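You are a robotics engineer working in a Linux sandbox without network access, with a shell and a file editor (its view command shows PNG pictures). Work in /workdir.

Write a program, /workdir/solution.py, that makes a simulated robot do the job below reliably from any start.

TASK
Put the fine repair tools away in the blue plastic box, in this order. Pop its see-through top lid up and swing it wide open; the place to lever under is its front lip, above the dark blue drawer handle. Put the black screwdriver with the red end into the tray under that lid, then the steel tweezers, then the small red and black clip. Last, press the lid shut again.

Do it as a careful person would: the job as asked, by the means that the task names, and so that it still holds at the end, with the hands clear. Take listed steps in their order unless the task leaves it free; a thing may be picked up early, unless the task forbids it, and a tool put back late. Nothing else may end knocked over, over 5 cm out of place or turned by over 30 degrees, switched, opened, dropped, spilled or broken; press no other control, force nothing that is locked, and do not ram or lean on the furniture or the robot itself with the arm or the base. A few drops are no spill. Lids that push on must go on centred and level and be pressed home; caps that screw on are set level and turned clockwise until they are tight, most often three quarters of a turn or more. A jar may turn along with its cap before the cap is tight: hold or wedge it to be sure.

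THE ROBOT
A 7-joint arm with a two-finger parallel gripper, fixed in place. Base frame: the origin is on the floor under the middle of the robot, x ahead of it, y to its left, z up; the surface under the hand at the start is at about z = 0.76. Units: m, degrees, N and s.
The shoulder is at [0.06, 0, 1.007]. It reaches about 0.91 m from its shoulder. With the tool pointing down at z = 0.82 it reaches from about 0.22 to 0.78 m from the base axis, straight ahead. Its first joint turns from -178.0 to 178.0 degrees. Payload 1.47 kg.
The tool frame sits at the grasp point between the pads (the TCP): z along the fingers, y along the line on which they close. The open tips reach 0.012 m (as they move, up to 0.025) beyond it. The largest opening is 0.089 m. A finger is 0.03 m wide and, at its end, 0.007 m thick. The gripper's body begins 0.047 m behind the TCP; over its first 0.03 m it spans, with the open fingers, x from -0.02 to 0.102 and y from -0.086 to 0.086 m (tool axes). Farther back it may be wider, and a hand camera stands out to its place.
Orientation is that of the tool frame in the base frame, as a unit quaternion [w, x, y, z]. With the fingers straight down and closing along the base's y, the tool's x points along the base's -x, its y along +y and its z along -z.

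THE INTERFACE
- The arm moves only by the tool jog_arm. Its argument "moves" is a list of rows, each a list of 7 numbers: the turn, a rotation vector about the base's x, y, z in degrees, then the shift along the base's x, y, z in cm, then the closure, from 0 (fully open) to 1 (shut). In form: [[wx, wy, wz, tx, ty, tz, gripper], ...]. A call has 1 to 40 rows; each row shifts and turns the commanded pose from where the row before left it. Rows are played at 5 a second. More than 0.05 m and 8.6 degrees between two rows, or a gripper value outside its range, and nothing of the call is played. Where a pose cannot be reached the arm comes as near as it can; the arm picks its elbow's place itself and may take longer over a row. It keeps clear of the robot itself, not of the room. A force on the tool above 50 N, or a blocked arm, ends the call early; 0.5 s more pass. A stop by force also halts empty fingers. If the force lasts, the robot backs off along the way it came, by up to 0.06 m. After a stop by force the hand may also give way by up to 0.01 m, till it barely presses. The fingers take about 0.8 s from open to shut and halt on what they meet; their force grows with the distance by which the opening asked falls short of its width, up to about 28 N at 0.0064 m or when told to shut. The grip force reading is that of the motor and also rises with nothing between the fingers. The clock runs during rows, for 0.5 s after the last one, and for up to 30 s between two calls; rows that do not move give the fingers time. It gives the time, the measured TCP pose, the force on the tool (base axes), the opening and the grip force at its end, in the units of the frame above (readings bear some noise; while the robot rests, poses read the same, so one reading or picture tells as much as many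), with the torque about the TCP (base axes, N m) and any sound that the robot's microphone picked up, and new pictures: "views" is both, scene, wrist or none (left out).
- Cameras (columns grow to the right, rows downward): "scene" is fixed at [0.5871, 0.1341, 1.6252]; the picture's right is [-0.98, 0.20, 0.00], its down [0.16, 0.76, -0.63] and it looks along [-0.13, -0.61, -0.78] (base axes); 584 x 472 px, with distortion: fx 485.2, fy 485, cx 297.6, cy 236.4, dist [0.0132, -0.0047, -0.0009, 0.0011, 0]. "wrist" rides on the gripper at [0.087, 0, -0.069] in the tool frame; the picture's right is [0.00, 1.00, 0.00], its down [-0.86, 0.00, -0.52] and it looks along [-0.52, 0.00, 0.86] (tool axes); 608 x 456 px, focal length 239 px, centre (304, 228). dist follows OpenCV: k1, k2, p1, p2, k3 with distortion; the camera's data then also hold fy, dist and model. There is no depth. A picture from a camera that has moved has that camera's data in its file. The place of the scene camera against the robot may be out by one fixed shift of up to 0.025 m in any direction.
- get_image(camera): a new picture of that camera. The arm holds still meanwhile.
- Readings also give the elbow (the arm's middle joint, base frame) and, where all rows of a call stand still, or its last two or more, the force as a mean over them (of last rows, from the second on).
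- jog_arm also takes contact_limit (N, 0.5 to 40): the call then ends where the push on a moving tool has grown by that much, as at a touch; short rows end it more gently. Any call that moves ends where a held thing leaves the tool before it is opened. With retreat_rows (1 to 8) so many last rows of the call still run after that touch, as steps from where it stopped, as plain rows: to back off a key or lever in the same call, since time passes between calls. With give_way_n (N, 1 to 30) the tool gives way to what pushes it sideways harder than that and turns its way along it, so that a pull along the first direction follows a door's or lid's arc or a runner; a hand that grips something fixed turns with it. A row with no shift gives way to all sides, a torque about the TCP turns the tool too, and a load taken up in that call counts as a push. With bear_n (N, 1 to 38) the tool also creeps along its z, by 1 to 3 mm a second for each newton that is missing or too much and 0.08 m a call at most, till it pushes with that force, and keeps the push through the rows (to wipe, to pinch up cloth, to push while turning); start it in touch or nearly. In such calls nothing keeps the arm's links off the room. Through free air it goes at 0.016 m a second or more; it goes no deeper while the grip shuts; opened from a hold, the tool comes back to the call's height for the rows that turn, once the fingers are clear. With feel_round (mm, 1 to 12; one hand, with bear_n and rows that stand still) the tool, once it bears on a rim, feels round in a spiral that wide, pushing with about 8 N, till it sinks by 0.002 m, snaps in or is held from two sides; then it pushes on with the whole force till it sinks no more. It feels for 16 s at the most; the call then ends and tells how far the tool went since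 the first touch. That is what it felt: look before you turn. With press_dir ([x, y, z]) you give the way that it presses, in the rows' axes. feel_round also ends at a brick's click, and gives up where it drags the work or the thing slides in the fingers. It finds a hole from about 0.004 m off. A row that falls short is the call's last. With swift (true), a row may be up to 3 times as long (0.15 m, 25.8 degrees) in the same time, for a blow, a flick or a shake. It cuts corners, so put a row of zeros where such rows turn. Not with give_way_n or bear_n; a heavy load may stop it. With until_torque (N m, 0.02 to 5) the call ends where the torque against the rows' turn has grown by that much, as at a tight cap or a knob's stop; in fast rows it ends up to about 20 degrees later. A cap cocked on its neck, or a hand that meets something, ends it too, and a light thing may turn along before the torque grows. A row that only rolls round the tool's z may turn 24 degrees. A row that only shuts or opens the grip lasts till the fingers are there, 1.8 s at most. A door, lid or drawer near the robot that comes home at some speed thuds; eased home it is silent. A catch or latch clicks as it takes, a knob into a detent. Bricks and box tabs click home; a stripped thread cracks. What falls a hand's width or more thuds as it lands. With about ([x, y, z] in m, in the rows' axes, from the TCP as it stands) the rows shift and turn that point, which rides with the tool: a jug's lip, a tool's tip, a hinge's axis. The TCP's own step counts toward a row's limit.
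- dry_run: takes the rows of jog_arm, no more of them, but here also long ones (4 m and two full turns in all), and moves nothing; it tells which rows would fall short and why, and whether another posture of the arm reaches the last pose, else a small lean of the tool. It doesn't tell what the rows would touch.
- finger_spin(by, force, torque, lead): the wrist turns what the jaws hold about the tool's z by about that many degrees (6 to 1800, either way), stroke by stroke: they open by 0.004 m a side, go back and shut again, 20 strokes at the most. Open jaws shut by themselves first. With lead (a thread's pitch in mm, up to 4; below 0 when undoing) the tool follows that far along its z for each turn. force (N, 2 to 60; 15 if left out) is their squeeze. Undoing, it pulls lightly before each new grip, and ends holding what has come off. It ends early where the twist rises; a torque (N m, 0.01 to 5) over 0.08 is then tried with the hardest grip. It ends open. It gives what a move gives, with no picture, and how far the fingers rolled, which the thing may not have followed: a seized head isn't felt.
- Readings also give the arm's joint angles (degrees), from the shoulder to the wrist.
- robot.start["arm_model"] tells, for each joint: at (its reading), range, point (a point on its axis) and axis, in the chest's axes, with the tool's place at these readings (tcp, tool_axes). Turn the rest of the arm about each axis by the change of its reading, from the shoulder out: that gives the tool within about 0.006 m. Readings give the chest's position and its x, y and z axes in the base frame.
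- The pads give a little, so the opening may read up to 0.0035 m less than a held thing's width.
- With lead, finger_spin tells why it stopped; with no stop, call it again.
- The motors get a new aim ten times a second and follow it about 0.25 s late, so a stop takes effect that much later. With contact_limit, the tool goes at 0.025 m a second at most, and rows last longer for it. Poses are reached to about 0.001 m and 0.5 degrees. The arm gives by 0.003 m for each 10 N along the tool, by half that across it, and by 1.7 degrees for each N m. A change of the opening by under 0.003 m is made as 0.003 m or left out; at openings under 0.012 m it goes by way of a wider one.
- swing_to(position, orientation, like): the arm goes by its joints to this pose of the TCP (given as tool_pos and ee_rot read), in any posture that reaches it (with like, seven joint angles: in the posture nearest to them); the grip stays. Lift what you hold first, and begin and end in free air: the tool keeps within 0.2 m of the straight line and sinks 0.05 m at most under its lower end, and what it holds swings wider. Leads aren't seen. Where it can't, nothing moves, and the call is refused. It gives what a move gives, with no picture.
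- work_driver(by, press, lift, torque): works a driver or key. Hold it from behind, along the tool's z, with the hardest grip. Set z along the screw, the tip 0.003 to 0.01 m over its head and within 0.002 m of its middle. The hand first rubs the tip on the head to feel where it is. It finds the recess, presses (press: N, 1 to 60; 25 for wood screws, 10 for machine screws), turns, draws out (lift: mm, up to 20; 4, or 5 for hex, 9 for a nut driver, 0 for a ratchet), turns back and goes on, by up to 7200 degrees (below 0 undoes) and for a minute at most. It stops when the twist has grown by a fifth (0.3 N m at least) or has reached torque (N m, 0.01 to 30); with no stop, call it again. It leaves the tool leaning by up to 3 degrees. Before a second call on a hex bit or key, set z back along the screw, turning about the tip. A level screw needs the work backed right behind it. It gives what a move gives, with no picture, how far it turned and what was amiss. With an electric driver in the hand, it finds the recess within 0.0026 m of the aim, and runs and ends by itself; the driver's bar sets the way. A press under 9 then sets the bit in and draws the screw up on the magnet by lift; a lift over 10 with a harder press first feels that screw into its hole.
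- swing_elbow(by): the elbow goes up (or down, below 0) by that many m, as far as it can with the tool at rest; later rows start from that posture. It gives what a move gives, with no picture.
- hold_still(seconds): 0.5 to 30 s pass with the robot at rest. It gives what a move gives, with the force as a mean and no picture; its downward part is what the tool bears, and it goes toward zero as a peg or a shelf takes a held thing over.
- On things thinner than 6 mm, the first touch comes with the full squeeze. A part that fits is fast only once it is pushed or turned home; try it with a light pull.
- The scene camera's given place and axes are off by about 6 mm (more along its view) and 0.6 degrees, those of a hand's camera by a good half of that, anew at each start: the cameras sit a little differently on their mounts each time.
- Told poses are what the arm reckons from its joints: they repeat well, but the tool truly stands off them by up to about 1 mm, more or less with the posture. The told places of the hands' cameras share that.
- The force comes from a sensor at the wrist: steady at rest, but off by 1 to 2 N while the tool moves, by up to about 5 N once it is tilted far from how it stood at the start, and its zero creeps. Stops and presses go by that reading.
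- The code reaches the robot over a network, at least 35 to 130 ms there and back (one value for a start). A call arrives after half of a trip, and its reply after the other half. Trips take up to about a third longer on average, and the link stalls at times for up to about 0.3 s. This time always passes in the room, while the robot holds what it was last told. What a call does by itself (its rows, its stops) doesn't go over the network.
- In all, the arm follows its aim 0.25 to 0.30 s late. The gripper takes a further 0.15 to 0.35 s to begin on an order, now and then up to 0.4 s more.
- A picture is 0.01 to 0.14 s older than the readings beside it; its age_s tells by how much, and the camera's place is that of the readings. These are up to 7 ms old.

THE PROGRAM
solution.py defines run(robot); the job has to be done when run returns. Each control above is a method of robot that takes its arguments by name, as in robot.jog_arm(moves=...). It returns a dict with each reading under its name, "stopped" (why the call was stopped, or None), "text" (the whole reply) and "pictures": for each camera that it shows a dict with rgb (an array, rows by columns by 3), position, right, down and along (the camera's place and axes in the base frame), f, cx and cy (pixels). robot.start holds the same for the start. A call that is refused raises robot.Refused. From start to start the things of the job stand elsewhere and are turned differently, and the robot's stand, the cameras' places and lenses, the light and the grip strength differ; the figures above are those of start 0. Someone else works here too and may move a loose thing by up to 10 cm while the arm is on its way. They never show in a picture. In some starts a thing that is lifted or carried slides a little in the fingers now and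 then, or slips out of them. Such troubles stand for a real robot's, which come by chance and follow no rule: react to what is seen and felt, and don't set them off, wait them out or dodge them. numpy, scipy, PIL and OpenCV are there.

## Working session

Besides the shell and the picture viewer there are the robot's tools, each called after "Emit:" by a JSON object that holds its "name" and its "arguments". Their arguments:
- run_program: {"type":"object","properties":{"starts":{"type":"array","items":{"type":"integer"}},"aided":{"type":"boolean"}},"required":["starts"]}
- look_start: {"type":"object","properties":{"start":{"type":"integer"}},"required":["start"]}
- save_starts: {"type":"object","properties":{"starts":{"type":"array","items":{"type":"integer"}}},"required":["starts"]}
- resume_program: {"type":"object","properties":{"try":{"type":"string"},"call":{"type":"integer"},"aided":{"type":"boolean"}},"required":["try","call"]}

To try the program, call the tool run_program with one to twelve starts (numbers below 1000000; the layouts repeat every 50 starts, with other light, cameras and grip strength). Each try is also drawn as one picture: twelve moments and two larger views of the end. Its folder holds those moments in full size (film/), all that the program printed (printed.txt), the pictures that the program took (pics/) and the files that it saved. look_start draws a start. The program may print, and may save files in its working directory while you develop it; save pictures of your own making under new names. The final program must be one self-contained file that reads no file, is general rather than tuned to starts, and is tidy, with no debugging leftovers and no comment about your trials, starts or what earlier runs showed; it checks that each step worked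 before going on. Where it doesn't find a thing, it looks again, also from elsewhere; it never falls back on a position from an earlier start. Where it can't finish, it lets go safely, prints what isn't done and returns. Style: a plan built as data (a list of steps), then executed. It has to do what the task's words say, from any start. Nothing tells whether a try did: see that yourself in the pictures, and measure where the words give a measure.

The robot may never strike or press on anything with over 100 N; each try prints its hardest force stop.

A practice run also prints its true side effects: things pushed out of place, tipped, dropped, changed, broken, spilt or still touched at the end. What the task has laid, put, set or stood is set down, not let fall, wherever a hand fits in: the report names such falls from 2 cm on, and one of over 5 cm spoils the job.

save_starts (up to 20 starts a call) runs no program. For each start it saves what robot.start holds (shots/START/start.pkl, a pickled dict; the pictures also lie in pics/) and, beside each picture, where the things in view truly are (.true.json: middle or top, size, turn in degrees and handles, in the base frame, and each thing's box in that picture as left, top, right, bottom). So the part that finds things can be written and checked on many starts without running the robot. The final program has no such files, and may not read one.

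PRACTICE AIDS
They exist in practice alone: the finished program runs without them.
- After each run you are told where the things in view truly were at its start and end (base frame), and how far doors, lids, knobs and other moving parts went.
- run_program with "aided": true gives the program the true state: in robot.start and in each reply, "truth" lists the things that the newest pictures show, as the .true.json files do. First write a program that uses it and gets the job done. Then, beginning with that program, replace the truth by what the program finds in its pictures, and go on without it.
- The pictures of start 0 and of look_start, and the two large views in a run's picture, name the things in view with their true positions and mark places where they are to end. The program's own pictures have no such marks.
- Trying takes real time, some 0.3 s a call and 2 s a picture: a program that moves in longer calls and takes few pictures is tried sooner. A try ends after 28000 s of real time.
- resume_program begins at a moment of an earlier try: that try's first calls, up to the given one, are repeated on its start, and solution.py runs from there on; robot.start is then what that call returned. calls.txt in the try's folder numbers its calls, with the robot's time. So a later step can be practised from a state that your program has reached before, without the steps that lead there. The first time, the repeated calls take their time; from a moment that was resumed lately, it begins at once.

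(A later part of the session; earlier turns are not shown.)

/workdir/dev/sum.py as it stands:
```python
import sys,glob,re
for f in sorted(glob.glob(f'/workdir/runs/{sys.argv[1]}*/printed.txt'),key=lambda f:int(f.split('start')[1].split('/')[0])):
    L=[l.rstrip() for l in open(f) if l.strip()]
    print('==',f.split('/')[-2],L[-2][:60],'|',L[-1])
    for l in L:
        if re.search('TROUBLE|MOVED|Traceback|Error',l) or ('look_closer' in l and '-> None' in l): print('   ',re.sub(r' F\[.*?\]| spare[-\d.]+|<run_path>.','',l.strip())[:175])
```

Emit:
{"name": "run_program", "arguments": {"starts": [100,101,102,103,105,110,112,116,117,121], "aided": true}}

```text
start 100: the program ran to its end; ended at 399 s after 147 calls; force stops 0; side effects: none; picture: runs/014_start100/film.png
truly, at the start (base frame, m): organiser lid middle [0.524, -0.52, 0.871], turned to -0.0 degrees (shut 0.0, open 95.0); precision screwdriver middle [0.737, -0.205, 0.767], turned 55.0 degrees; organiser top tray top [0.525, -0.52, 0.829], turned -92.0 degrees; steel tweezers middle [0.487, -0.177, 0.76], turned 23.0 degrees; red clip middle [0.348, -0.187, 0.765], turned -45.0 degrees
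truly, at the end (base frame, m): organiser lid middle [0.523, -0.52, 0.871], turned to -0.0 degrees (shut 0.0, open 95.0); precision screwdriver middle [0.526, -0.487, 0.834], turned 0.0 degrees; organiser top tray top [0.524, -0.52, 0.829], turned -92.0 degrees; steel tweezers middle [0.524, -0.516, 0.83], turned 180.0 degrees; red clip middle [0.486, -0.551, 0.835], turned 180.0 degrees; tweezer leg middle [0.521, -0.516, 0.834], turned to -0.0 degrees (shut 0.0, open 4.0); blue organiser box middle [0.524, -0.52, 0.804], turned -90.0 degrees; organiser drawer middle [0.52, -0.52, 0.784], slid to 0.0 (shut 0.0, open 0.117); loose phone speaker middle [0.3, -0.2, 0.762], turned -90.0 degrees; black test lead middle [0.684, -0.335, 0.765]; red test lead middle [0.712, -0.414, 0.764]; yellow box lid middle [0.7, -0.596, 0.799], turned to -0.0 degrees (shut 0.0, open 110.0); short pry tool middle [0.717, -0.347, 0.764], turned -29.0 degrees; yellow parts box middle [0.7, -0.596, 0.778], turned -113.0 degrees; smart watch middle [0.4, -0.75, 0.765], turned -90.0 degrees; inner tail strap middle [0.433, -0.75, 0.761], turned to 0.0 degrees (shut 0.0, open 80.0)
truly, parts that move: organiser lid turns from 0 (shut) to 95 (open) degrees: -0 at the start, -0 to 90.8 on the way, -0 at the end; tweezer leg turns from 0 (shut) to 4 (open) degrees: -0 at the start, -0 to 0.2 on the way, -0 at the end; organiser drawer slides from 0 (shut) to 117 (open) mm: 0 at the start, 0 to 0 on the way, 0 at the end; outer buckle strap turns from 0 (shut) to 80 (open) degrees: -0 at the start, -0 to -0 on the way, -0 at the end; inner buckle strap turns from 0 (shut) to 80 (open) degrees: 0 at the start, 0 to 0 on the way, 0 at the end; inner tail strap turns from 0 (shut) to 80 (open) degrees: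 0 at the start, 0 to 0 on the way, 0 at the end; outer tail strap turns from 0 (shut) to 80 (open) degrees: -0 at the start, -0 to -0 on the way, -0 at the end; yellow box lid turns from 0 (shut) to 110 (open) degrees: -0 at the start, -0 to -0 on the way, -0 at the end

start 101: the program ran to its end; ended at 395 s after 146 calls; force stops 0; side effects: none; picture: runs/014_start101/film.png
truly, at the start (base frame, m): organiser lid middle [0.524, -0.52, 0.871], turned to -0.0 degrees (shut 0.0, open 95.0); precision screwdriver middle [0.737, -0.205, 0.767], turned 55.0 degrees; organiser top tray top [0.525, -0.52, 0.829], turned -92.0 degrees; steel tweezers middle [0.366, -0.507, 0.76], turned 174.0 degrees; red clip middle [0.388, -0.211, 0.765], turned 164.0 degrees
truly, at the end (base frame, m): organiser lid middle [0.525, -0.52, 0.871], turned to -0.0 degrees (shut 0.0, open 95.0); precision screwdriver middle [0.529, -0.485, 0.834], turned 0.0 degrees; organiser top tray top [0.526, -0.52, 0.829], turned -92.0 degrees; steel tweezers middle [0.526, -0.515, 0.83], turned -180.0 degrees; red clip middle [0.488, -0.55, 0.835], turned -180.0 degrees; tweezer leg middle [0.523, -0.515, 0.834], turned to -0.0 degrees (shut 0.0, open 4.0); sim tray middle [0.48, -0.489, 0.772], turned -117.0 degrees; blue organiser box middle [0.526, -0.52, 0.804], turned -90.0 degrees; organiser drawer middle [0.521, -0.52, 0.784], slid to 0.0 (shut 0.0, open 0.117); loose phone speaker middle [0.3, -0.2, 0.762], turned -90.0 degrees; black test lead middle [0.684, -0.335, 0.765]; red test lead middle [0.712, -0.414, 0.764]; yellow box lid middle [0.7, -0.596, 0.799], turned to -0.0 degrees (shut 0.0, open 110.0); short pry tool middle [0.717, -0.347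, 0.764], turned -29.0 degrees; yellow parts box middle [0.7, -0.596, 0.778], turned -113.0 degrees; smart watch middle [0.4, -0.75, 0.765], turned -90.0 degrees
truly, parts that move: organiser lid turns from 0 (shut) to 95 (open) degrees: -0 at the start, -0 to 91 on the way, -0 at the end; tweezer leg turns from 0 (shut) to 4 (open) degrees: -0 at the start, -0 to -0 on the way, -0 at the end; organiser drawer slides from 0 (shut) to 117 (open) mm: 0 at the start, 0 to 0 on the way, 0 at the end; outer buckle strap turns from 0 (shut) to 80 (open) degrees: -0 at the start, -0 to -0 on the way, -0 at the end; inner buckle strap turns from 0 (shut) to 80 (open) degrees: 0 at the start, 0 to 0 on the way, 0 at the end; inner tail strap turns from 0 (shut) to 80 (open) degrees: 0 at the start, 0 to 0 on the way, 0 at the end; outer tail strap turns from 0 (shut) to 80 (open) degrees: -0 at the start, -0 to -0 on the way, -0 at the end; yellow box lid turns from 0 (shut) to 110 (open) degrees: -0 at the start, -0 to -0 on the way, -0 at the end

start 102: the program ran to its end; ended at 329 s after 118 calls; force stops 0; side effects: none; picture: runs/014_start102/film.png
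truly, at the start (base frame, m): organiser lid middle [0.524, -0.52, 0.871], turned to -0.0 degrees (shut 0.0, open 95.0); precision screwdriver middle [0.737, -0.205, 0.767], turned 55.0 degrees; steel tweezers middle [0.49, -0.109, 0.76], turned -159.0 degrees; red clip middle [0.232, -0.31, 0.765], turned 176.0 degrees
truly, at the end (base frame, m): organiser lid middle [0.523, -0.52, 0.871], turned to -0.0 degrees (shut 0.0, open 95.0); precision screwdriver middle [0.525, -0.484, 0.834], turned 1.0 degrees; organiser top tray top [0.524, -0.52, 0.829], turned -92.0 degrees; steel tweezers middle [0.524, -0.515, 0.83], turned 1.0 degrees; red clip middle [0.485, -0.545, 0.835], turned -179.0 degrees; tweezer leg middle [0.527, -0.515, 0.834], turned to -0.0 degrees (shut 0.0, open 4.0); blue organiser box middle [0.524, -0.52, 0.804], turned -90.0 degrees; organiser drawer middle [0.52, -0.52, 0.784], slid to 0.0 (shut 0.0, open 0.117); loose phone speaker middle [0.3, -0.2, 0.762], turned -90.0 degrees; black test lead middle [0.684, -0.335, 0.765]; red test lead middle [0.712, -0.414, 0.764]; yellow box lid middle [0.7, -0.596, 0.799], turned to -0.0 degrees (shut 0.0, open 110.0); short pry tool middle [0.717, -0.347, 0.764], turned -29.0 degrees; yellow parts box middle [0.7, -0.596, 0.778], turned -113.0 degrees; smart watch middle [0.4, -0.75, 0.765], turned -90.0 degrees; inner tail strap middle [0.433, -0.75, 0.761], turned to 0.0 degrees (shut 0.0, open 80.0)
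truly, parts that move: organiser lid turns from 0 (shut) to 95 (open) degrees: -0 at the start, -0 to 90.7 on the way, -0 at the end; tweezer leg turns from 0 (shut) to 4 (open) degrees: -0 at the start, -0 to -0 on the way, -0 at the end; organiser drawer slides from 0 (shut) to 117 (open) mm: 0 at the start, 0 to 0 on the way, 0 at the end; outer buckle strap turns from 0 (shut) to 80 (open) degrees: -0 at the start, -0 to -0 on the way, -0 at the end; inner buckle strap turns from 0 (shut) to 80 (open) degrees: 0 at the start, 0 to 0 on the way, 0 at the end; inner tail strap turns from 0 (shut) to 80 (open) degrees: 0 at the start, 0 to 0 on the way, 0 at the end; outer tail strap turns from 0 (shut) to 80 (open) degrees: -0 at the start, -0 to -0 on the way, -0 at the end; yellow box lid turns from 0 (shut) to 110 (open) degrees: -0 at the start, -0 to -0 on the way, -0 at the end

start 103: the program ran to its end; ended at 329 s after 118 calls; force stops 0; side effects: none; picture: runs/014_start103/film.png
truly, at the start (base frame, m): organiser lid middle [0.524, -0.52, 0.871], turned to -0.0 degrees (shut 0.0, open 95.0); precision screwdriver middle [0.737, -0.205, 0.767], turned 55.0 degrees; organiser top tray top [0.525, -0.52, 0.829], turned -92.0 degrees; steel tweezers middle [0.354, -0.329, 0.76], turned -165.0 degrees; red clip middle [0.244, -0.421, 0.765], turned -16.0 degrees; tweezer leg middle [0.351, -0.33, 0.764], turned to -0.0 degrees (shut 0.0, open 4.0)
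truly, at the end (base frame, m): organiser lid middle [0.524, -0.52, 0.871], turned to -0.0 degrees (shut 0.0, open 95.0); precision screwdriver middle [0.526, -0.485, 0.834], turned 0.0 degrees; organiser top tray top [0.525, -0.52, 0.829], turned -92.0 degrees; steel tweezers middle [0.525, -0.515, 0.83], turned 0.0 degrees; red clip middle [0.483, -0.545, 0.835], turned 1.0 degrees; tweezer leg middle [0.528, -0.515, 0.834], turned to -0.0 degrees (shut 0.0, open 4.0); blue organiser box middle [0.525, -0.52, 0.804], turned -90.0 degrees; organiser drawer middle [0.52, -0.52, 0.784], slid to 0.0 (shut 0.0, open 0.117); loose phone speaker middle [0.3, -0.2, 0.762], turned -90.0 degrees; black test lead middle [0.684, -0.335, 0.765]; red test lead middle [0.712, -0.414, 0.764]; yellow box lid middle [0.7, -0.596, 0.799], turned to -0.0 degrees (shut 0.0, open 110.0); short pry tool middle [0.717, -0.347, 0.764], turned -29.0 degrees; yellow parts box middle [0.7, -0.596, 0.778], turned -113.0 degrees; smart watch middle [0.4, -0.75, 0.765], turned -90.0 degrees; inner tail strap middle [0.433, -0.75, 0.761], turned to 0.0 degrees (shut 0.0, open 80.0)
truly, parts that move: organiser lid turns from 0 (shut) to 95 (open) degrees: -0 at the start, -0 to 91.2 on the way, -0 at the end; tweezer leg turns from 0 (shut) to 4 (open) degrees: -0 at the start, -0 to -0 on the way, -0 at the end; organiser drawer slides from 0 (shut) to 117 (open) mm: 0 at the start, 0 to 0 on the way, 0 at the end; outer buckle strap turns from 0 (shut) to 80 (open) degrees: -0 at the start, -0 to -0 on the way, -0 at the end; inner buckle strap turns from 0 (shut) to 80 (open) degrees: 0 at the start, 0 to 0 on the way, 0 at the end; inner tail strap turns from 0 (shut) to 80 (open) degrees: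 0 at the start, 0 to 0 on the way, 0 at the end; outer tail strap turns from 0 (shut) to 80 (open) degrees: -0 at the start, -0 to -0 on the way, -0 at the end; yellow box lid turns from 0 (shut) to 110 (open) degrees: -0 at the start, -0 to -0 on the way, -0 at the end

start 105: the program ran to its end; ended at 345 s after 121 calls; force stops 0; side effects: none; picture: runs/014_start105/film.png
truly, at the start (base frame, m): organiser lid middle [0.524, -0.57, 0.871], turned to -0.0 degrees (shut 0.0, open 95.0); precision screwdriver middle [0.737, -0.255, 0.767], turned 55.0 degrees; organiser top tray top [0.525, -0.57, 0.829], turned -92.0 degrees; steel tweezers middle [0.531, -0.223, 0.76], turned -90.0 degrees; red clip middle [0.3, -0.191, 0.765], turned 176.0 degrees; loose phone speaker middle [0.3, -0.25, 0.762], turned -90.0 degrees; tweezer leg middle [0.531, -0.226, 0.764], turned to -0.0 degrees (shut 0.0, open 4.0)
truly, at the end (base frame, m): organiser lid middle [0.524, -0.57, 0.871], turned to -0.0 degrees (shut 0.0, open 95.0); precision screwdriver middle [0.527, -0.539, 0.834], turned 0.0 degrees; organiser top tray top [0.525, -0.57, 0.829], turned -92.0 degrees; steel tweezers middle [0.525, -0.572, 0.83], turned 1.0 degrees; red clip middle [0.482, -0.607, 0.835], turned -180.0 degrees; tweezer leg middle [0.528, -0.572, 0.834], turned to -0.0 degrees (shut 0.0, open 4.0); blue organiser box middle [0.525, -0.57, 0.804], turned -90.0 degrees; organiser drawer middle [0.52, -0.57, 0.784], slid to 0.0 (shut 0.0, open 0.117); loose phone speaker middle [0.3, -0.25, 0.762], turned -90.0 degrees; black test lead middle [0.684, -0.385, 0.765]; red test lead middle [0.712, -0.464, 0.764]; yellow box lid middle [0.7, -0.646,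 0.799], turned to -0.0 degrees (shut 0.0, open 110.0); short pry tool middle [0.717, -0.397, 0.764], turned -29.0 degrees; yellow parts box middle [0.7, -0.646, 0.778], turned -113.0 degrees; smart watch middle [0.4, -0.8, 0.765], turned -90.0 degrees; inner tail strap middle [0.433, -0.8, 0.761], turned to 0.0 degrees (shut 0.0, open 80.0)
truly, parts that move: organiser lid turns from 0 (shut) to 95 (open) degrees: -0 at the start, -0 to 90.8 on the way, -0 at the end; tweezer leg turns from 0 (shut) to 4 (open) degrees: -0 at the start, -0 to 0.1 on the way, -0 at the end; organiser drawer slides from 0 (shut) to 117 (open) mm: 0 at the start, 0 to 0 on the way, 0 at the end; inner buckle strap turns from 0 (shut) to 80 (open) degrees: 0 at the start, 0 to 0 on the way, 0 at the end; inner tail strap turns from 0 (shut) to 80 (open) degrees: 0 at the start, 0 to 0 on the way, 0 at the end; outer tail strap turns from 0 (shut) to 80 (open) degrees: -0 at the start, -0 to -0 on the way, -0 at the end; outer buckle strap turns from 0 (shut) to 80 (open) degrees: -0 at the start, -0 to -0 on the way, -0 at the end; yellow box lid turns from 0 (shut) to 110 (open) degrees: -0 at the start, -0 to -0 on the way, -0 at the end

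start 110: the program ran to its end; ended at 334 s after 121 calls; force stops 0; side effects: none; picture: runs/014_start110/film.png
truly, at the start (base frame, m): organiser lid middle [0.574, -0.52, 0.871], turned to -0.0 degrees (shut 0.0, open 95.0); precision screwdriver middle [0.787, -0.205, 0.767], turned 55.0 degrees; red clip middle [0.259, -0.354, 0.765], turned 78.0 degrees; loose phone speaker middle [0.35, -0.2, 0.762], turned -90.0 degrees
truly, at the end (base frame, m): organiser lid middle [0.574, -0.521, 0.871], turned to -0.0 degrees (shut 0.0, open 95.0); precision screwdriver middle [0.579, -0.487, 0.834], turned 0.0 degrees; organiser top tray top [0.575, -0.521, 0.829], turned -92.0 degrees; steel tweezers middle [0.576, -0.522, 0.83], turned 1.0 degrees; red clip middle [0.534, -0.558, 0.835], turned 0.0 degrees; tweezer leg middle [0.579, -0.522, 0.834], turned to -0.0 degrees (shut 0.0, open 4.0); blue organiser box middle [0.575, -0.521, 0.804], turned -90.0 degrees; sim tray middle [0.528, -0.49, 0.772], turned -116.0 degrees; organiser drawer middle [0.57, -0.521, 0.784], slid to 0.0 (shut 0.0, open 0.117); loose phone speaker middle [0.35, -0.2, 0.762], turned -90.0 degrees; black test lead middle [0.734, -0.335, 0.765]; red test lead middle [0.762, -0.414, 0.764]; yellow box lid middle [0.75, -0.596, 0.799], turned to -0.0 degrees (shut 0.0, open 110.0); short pry tool middle [0.767, -0.347, 0.764], turned -29.0 degrees; yellow parts box middle [0.75, -0.596, 0.778], turned -113.0 degrees; smart watch middle [0.45, -0.75, 0.765], turned -90.0 degrees
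truly, parts that move: organiser lid turns from 0 (shut) to 95 (open) degrees: -0 at the start, -0 to 90.4 on the way, -0 at the end; tweezer leg turns from 0 (shut) to 4 (open) degrees: -0 at the start, -0 to -0 on the way, -0 at the end; organiser drawer slides from 0 (shut) to 117 (open) mm: 0 at the start, 0 to 0 on the way, 0 at the end; outer buckle strap turns from 0 (shut) to 80 (open) degrees: -0 at the start, -0 to -0 on the way, -0 at the end; inner buckle strap turns from 0 (shut) to 80 (open) degrees: 0 at the start, 0 to 0 on the way, 0 at the end; inner tail strap turns from 0 (shut) to 80 (open) degrees: 0 at the start, 0 to 0 on the way, 0 at the end; outer tail strap turns from 0 (shut) to 80 (open) degrees: -0 at the start, -0 to -0 on the way, -0 at the end; yellow box lid turns from 0 (shut) to 110 (open) degrees: -0 at the start, -0 to -0 on the way, -0 at the end

start 112: the program ran to its end; ended at 346 s after 121 calls; force stops 0; side effects: none; picture: runs/014_start112/film.png
truly, at the start (base frame, m): organiser lid middle [0.524, -0.52, 0.871], turned to -0.0 degrees (shut 0.0, open 95.0); precision screwdriver middle [0.737, -0.205, 0.767], turned 55.0 degrees; organiser top tray top [0.525, -0.52, 0.829], turned -92.0 degrees; steel tweezers middle [0.371, -0.5, 0.76], turned 102.0 degrees; red clip middle [0.213, -0.427, 0.765], turned 10.0 degrees
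truly, at the end (base frame, m): organiser lid middle [0.524, -0.52, 0.871], turned to -0.0 degrees (shut 0.0, open 95.0); precision screwdriver middle [0.525, -0.484, 0.834], turned 1.0 degrees; organiser top tray top [0.525, -0.52, 0.829], turned -92.0 degrees; steel tweezers middle [0.525, -0.512, 0.83], turned -178.0 degrees; red clip middle [0.485, -0.547, 0.835], turned 0.0 degrees; tweezer leg middle [0.522, -0.512, 0.834], turned to -0.0 degrees (shut 0.0, open 4.0); blue organiser box middle [0.525, -0.52, 0.804], turned -90.0 degrees; organiser drawer middle [0.521, -0.52, 0.784], slid to 0.0 (shut 0.0, open 0.117); loose phone speaker middle [0.3, -0.2, 0.762], turned -90.0 degrees; black test lead middle [0.684, -0.335, 0.765]; red test lead middle [0.712, -0.414, 0.764]; yellow box lid middle [0.7, -0.596, 0.799], turned to -0.0 degrees (shut 0.0, open 110.0); short pry tool middle [0.717, -0.347, 0.764], turned -29.0 degrees; yellow parts box middle [0.7, -0.596, 0.778], turned -113.0 degrees; smart watch middle [0.4, -0.75, 0.765], turned -90.0 degrees; inner tail strap middle [0.433, -0.75, 0.761], turned to 0.0 degrees (shut 0.0, open 80.0)
truly, parts that move: organiser lid turns from 0 (shut) to 95 (open) degrees: -0 at the start, -0 to 90.3 on the way, -0 at the end; tweezer leg turns from 0 (shut) to 4 (open) degrees: -0 at the start, -0 to -0 on the way, -0 at the end; organiser drawer slides from 0 (shut) to 117 (open) mm: 0 at the start, 0 to 0 on the way, 0 at the end; outer buckle strap turns from 0 (shut) to 80 (open) degrees: -0 at the start, -0 to -0 on the way, -0 at the end; inner buckle strap turns from 0 (shut) to 80 (open) degrees: 0 at the start, 0 to 0 on the way, 0 at the end; inner tail strap turns from 0 (shut) to 80 (open) degrees: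 0 at the start, 0 to 0 on the way, 0 at the end; outer tail strap turns from 0 (shut) to 80 (open) degrees: -0 at the start, -0 to -0 on the way, -0 at the end; yellow box lid turns from 0 (shut) to 110 (open) degrees: -0 at the start, -0 to -0 on the way, -0 at the end

start 116: the program ran to its end; ended at 337 s after 117 calls; force stops 0; side effects: none; picture: runs/014_start116/film.png
truly, at the start (base frame, m): organiser lid middle [0.524, -0.42, 0.871], turned to -0.0 degrees (shut 0.0, open 95.0); precision screwdriver middle [0.737, -0.105, 0.767], turned 55.0 degrees; organiser top tray top [0.525, -0.42, 0.829], turned -92.0 degrees; steel tweezers middle [0.456, -0.211, 0.76], turned 137.0 degrees; red clip middle [0.273, -0.501, 0.765], turned -40.0 degrees
truly, at the end (base frame, m): organiser lid middle [0.524, -0.42, 0.871], turned to -0.0 degrees (shut 0.0, open 95.0); precision screwdriver middle [0.527, -0.386, 0.834], turned 0.0 degrees; organiser top tray top [0.525, -0.42, 0.829], turned -92.0 degrees; steel tweezers middle [0.524, -0.417, 0.83], turned 0.0 degrees; red clip middle [0.483, -0.451, 0.835], turned 1.0 degrees; tweezer leg middle [0.527, -0.417, 0.834], turned to -0.0 degrees (shut 0.0, open 4.0); blue organiser box middle [0.525, -0.42, 0.804], turned -90.0 degrees; organiser drawer middle [0.52, -0.42, 0.784], slid to 0.0 (shut 0.0, open 0.117); loose phone speaker middle [0.3, -0.1, 0.762], turned -90.0 degrees; black test lead middle [0.684, -0.235, 0.765]; red test lead middle [0.712, -0.314, 0.764]; yellow box lid middle [0.7, -0.496, 0.799], turned to -0.0 degrees (shut 0.0, open 110.0); short pry tool middle [0.717, -0.247, 0.764], turned -29.0 degrees; yellow parts box middle [0.7, -0.496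, 0.778], turned -113.0 degrees; smart watch middle [0.4, -0.65, 0.765], turned -90.0 degrees; inner tail strap middle [0.433, -0.65, 0.761], turned to 0.0 degrees (shut 0.0, open 80.0)
truly, parts that move: organiser lid turns from 0 (shut) to 95 (open) degrees: -0 at the start, -0 to 90.5 on the way, -0 at the end; tweezer leg turns from 0 (shut) to 4 (open) degrees: -0 at the start, -0 to -0 on the way, -0 at the end; organiser drawer slides from 0 (shut) to 117 (open) mm: 0 at the start, 0 to 0 on the way, 0 at the end; outer buckle strap turns from 0 (shut) to 80 (open) degrees: -0 at the start, -0 to -0 on the way, -0 at the end; inner buckle strap turns from 0 (shut) to 80 (open) degrees: 0 at the start, 0 to 0 on the way, 0 at the end; inner tail strap turns from 0 (shut) to 80 (open) degrees: 0 at the start, 0 to 0 on the way, 0 at the end; outer tail strap turns from 0 (shut) to 80 (open) degrees: -0 at the start, -0 to -0 on the way, -0 at the end; yellow box lid turns from 0 (shut) to 110 (open) degrees: -0 at the start, -0 to -0 on the way, -0 at the end

start 117: the program ran to its end; ended at 339 s after 123 calls; force stops 0; side effects: none; picture: runs/014_start117/film.png
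truly, at the start (base frame, m): organiser lid middle [0.524, -0.57, 0.871], turned to -0.0 degrees (shut 0.0, open 95.0); precision screwdriver middle [0.737, -0.255, 0.767], turned 55.0 degrees; organiser top tray top [0.525, -0.57, 0.829], turned -92.0 degrees; steel tweezers middle [0.41, -0.204, 0.76], turned -51.0 degrees; red clip middle [0.403, -0.49, 0.765], turned -169.0 degrees
truly, at the end (base frame, m): organiser lid middle [0.524, -0.57, 0.871], turned to -0.0 degrees (shut 0.0, open 95.0); precision screwdriver middle [0.532, -0.535, 0.834], turned 0.0 degrees; organiser top tray top [0.525, -0.57, 0.829], turned -92.0 degrees; steel tweezers middle [0.528, -0.567, 0.83], turned 1.0 degrees; red clip middle [0.487, -0.602, 0.835], turned -179.0 degrees; tweezer leg middle [0.531, -0.567, 0.834], turned to -0.0 degrees (shut 0.0, open 4.0); blue organiser box middle [0.525, -0.57, 0.804], turned -90.0 degrees; organiser drawer middle [0.521, -0.57, 0.784], slid to 0.0 (shut 0.0, open 0.117); loose phone speaker middle [0.3, -0.25, 0.762], turned -90.0 degrees; black test lead middle [0.684, -0.385, 0.765]; red test lead middle [0.712, -0.464, 0.764]; yellow box lid middle [0.7, -0.646, 0.799], turned to -0.0 degrees (shut 0.0, open 110.0); short pry tool middle [0.717, -0.397, 0.764], turned -29.0 degrees; yellow parts box middle [0.7, -0.646, 0.778], turned -113.0 degrees; smart watch middle [0.4, -0.8, 0.765], turned -90.0 degrees; inner tail strap middle [0.433, -0.8, 0.761], turned to 0.0 degrees (shut 0.0, open 80.0)
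truly, parts that move: organiser lid turns from 0 (shut) to 95 (open) degrees: -0 at the start, -0 to 91 on the way, -0 at the end; tweezer leg turns from 0 (shut) to 4 (open) degrees: -0 at the start, -0 to 0.1 on the way, -0 at the end; organiser drawer slides from 0 (shut) to 117 (open) mm: 0 at the start, 0 to 0 on the way, 0 at the end; outer buckle strap turns from 0 (shut) to 80 (open) degrees: -0 at the start, -0 to -0 on the way, -0 at the end; inner buckle strap turns from 0 (shut) to 80 (open) degrees: 0 at the start, 0 to 0 on the way, 0 at the end; inner tail strap turns from 0 (shut) to 80 (open) degrees: 0 at the start, 0 to 0 on the way, 0 at the end; outer tail strap turns from 0 (shut) to 80 (open) degrees: -0 at the start, -0 to -0 on the way, -0 at the end; yellow box lid turns from 0 (shut) to 110 (open) degrees: -0 at the start, -0 to -0 on the way, -0 at the end

start 121: the program ran to its end; ended at 337 s after 118 calls; force stops 0; side effects: none; picture: runs/014_start121/film.png
truly, at the start (base frame, m): organiser lid middle [0.524, -0.52, 0.871], turned to -0.0 degrees (shut 0.0, open 95.0); precision screwdriver middle [0.737, -0.205, 0.767], turned 55.0 degrees; organiser top tray top [0.525, -0.52, 0.829], turned -92.0 degrees; steel tweezers middle [0.486, -0.323, 0.76], turned -51.0 degrees; red clip middle [0.32, -0.561, 0.765], turned 33.0 degrees
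truly, at the end (base frame, m): organiser lid middle [0.524, -0.52, 0.871], turned to -0.0 degrees (shut 0.0, open 95.0); precision screwdriver middle [0.527, -0.487, 0.834], turned 0.0 degrees; organiser top tray top [0.525, -0.52, 0.829], turned -92.0 degrees; steel tweezers middle [0.523, -0.516, 0.83], turned 180.0 degrees; red clip middle [0.485, -0.549, 0.835], turned 0.0 degrees; tweezer leg middle [0.52, -0.516, 0.834], turned to -0.0 degrees (shut 0.0, open 4.0); blue organiser box middle [0.525, -0.52, 0.804], turned -90.0 degrees; organiser drawer middle [0.52, -0.52, 0.784], slid to 0.0 (shut 0.0, open 0.117); loose phone speaker middle [0.3, -0.2, 0.762], turned -90.0 degrees; black test lead middle [0.684, -0.335, 0.765]; red test lead middle [0.712, -0.414, 0.764]; yellow box lid middle [0.7, -0.596, 0.799], turned to -0.0 degrees (shut 0.0, open 110.0); short pry tool middle [0.717, -0.347, 0.764], turned -29.0 degrees; yellow parts box middle [0.7, -0.596, 0.778], turned -113.0 degrees; smart watch middle [0.4, -0.75, 0.765], turned -90.0 degrees; inner tail strap middle [0.433, -0.75, 0.761], turned to 0.0 degrees (shut 0.0, open 80.0)
truly, parts that move: organiser lid turns from 0 (shut) to 95 (open) degrees: -0 at the start, -0 to 90.9 on the way, -0 at the end; tweezer leg turns from 0 (shut) to 4 (open) degrees: -0 at the start, -0 to 0.6 on the way, -0 at the end; organiser drawer slides from 0 (shut) to 117 (open) mm: 0 at the start, 0 to 0 on the way, 0 at the end; outer buckle strap turns from 0 (shut) to 80 (open) degrees: -0 at the start, -0 to -0 on the way, -0 at the end; inner buckle strap turns from 0 (shut) to 80 (open) degrees: 0 at the start, 0 to 0 on the way, 0 at the end; inner tail strap turns from 0 (shut) to 80 (open) degrees: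 0 at the start, 0 to 0 on the way, 0 at the end; outer tail strap turns from 0 (shut) to 80 (open) degrees: -0 at the start, -0 to -0 on the way, -0 at the end; yellow box lid turns from 0 (shut) to 110 (open) degrees: -0 at the start, -0 to -0 on the way, -0 at the end
```

```bash
cd /workdir && python3 dev/sum.py 014
```

```text
== 014_start100 All three tools are in the tray and the lid is shut. | cpu 90 clock 398.8
    MOVED steel tweezers [0.487, -0.177, 0.76] 23.0 -> [0.486, -0.265, 0.76] -22.0 2 at near steel tweezers
    TROUBLE Trouble: the tweezers is no longer there <[0.4798, -0.1806, 0.805] h23 pitch0 side-0> w0.0292 j[1, 10, -25, 130, 7, 40, 128]   None
== 014_start101 All three tools are in the tray and the lid is shut. | cpu 79 clock 394.8
    TROUBLE Trouble: the clip is no longer there <[0.3896, -0.2107, 0.7684] h161 pitch0 side0> w0.0291 j[18, 7, -50, 145, 10, 31, -21]   None
== 014_start102 All three tools are in the tray and the lid is shut. | cpu 71 clock 329.1
== 014_start103 All three tools are in the tray and the lid is shut. | cpu 73 clock 329.0
== 014_start105 All three tools are in the tray and the lid is shut. | cpu 72 clock 344.7
== 014_start110 All three tools are in the tray and the lid is shut. | cpu 72 clock 333.5
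== 014_start112 All three tools are in the tray and the lid is shut. | cpu 74 clock 346.1
== 014_start116 All three tools are in the tray and the lid is shut. | cpu 71 clock 336.6
== 014_start117 All three tools are in the tray and the lid is shut. | cpu 72 clock 338.8
== 014_start121 All three tools are in the tray and the lid is shut. | cpu 74 clock 337.4
```

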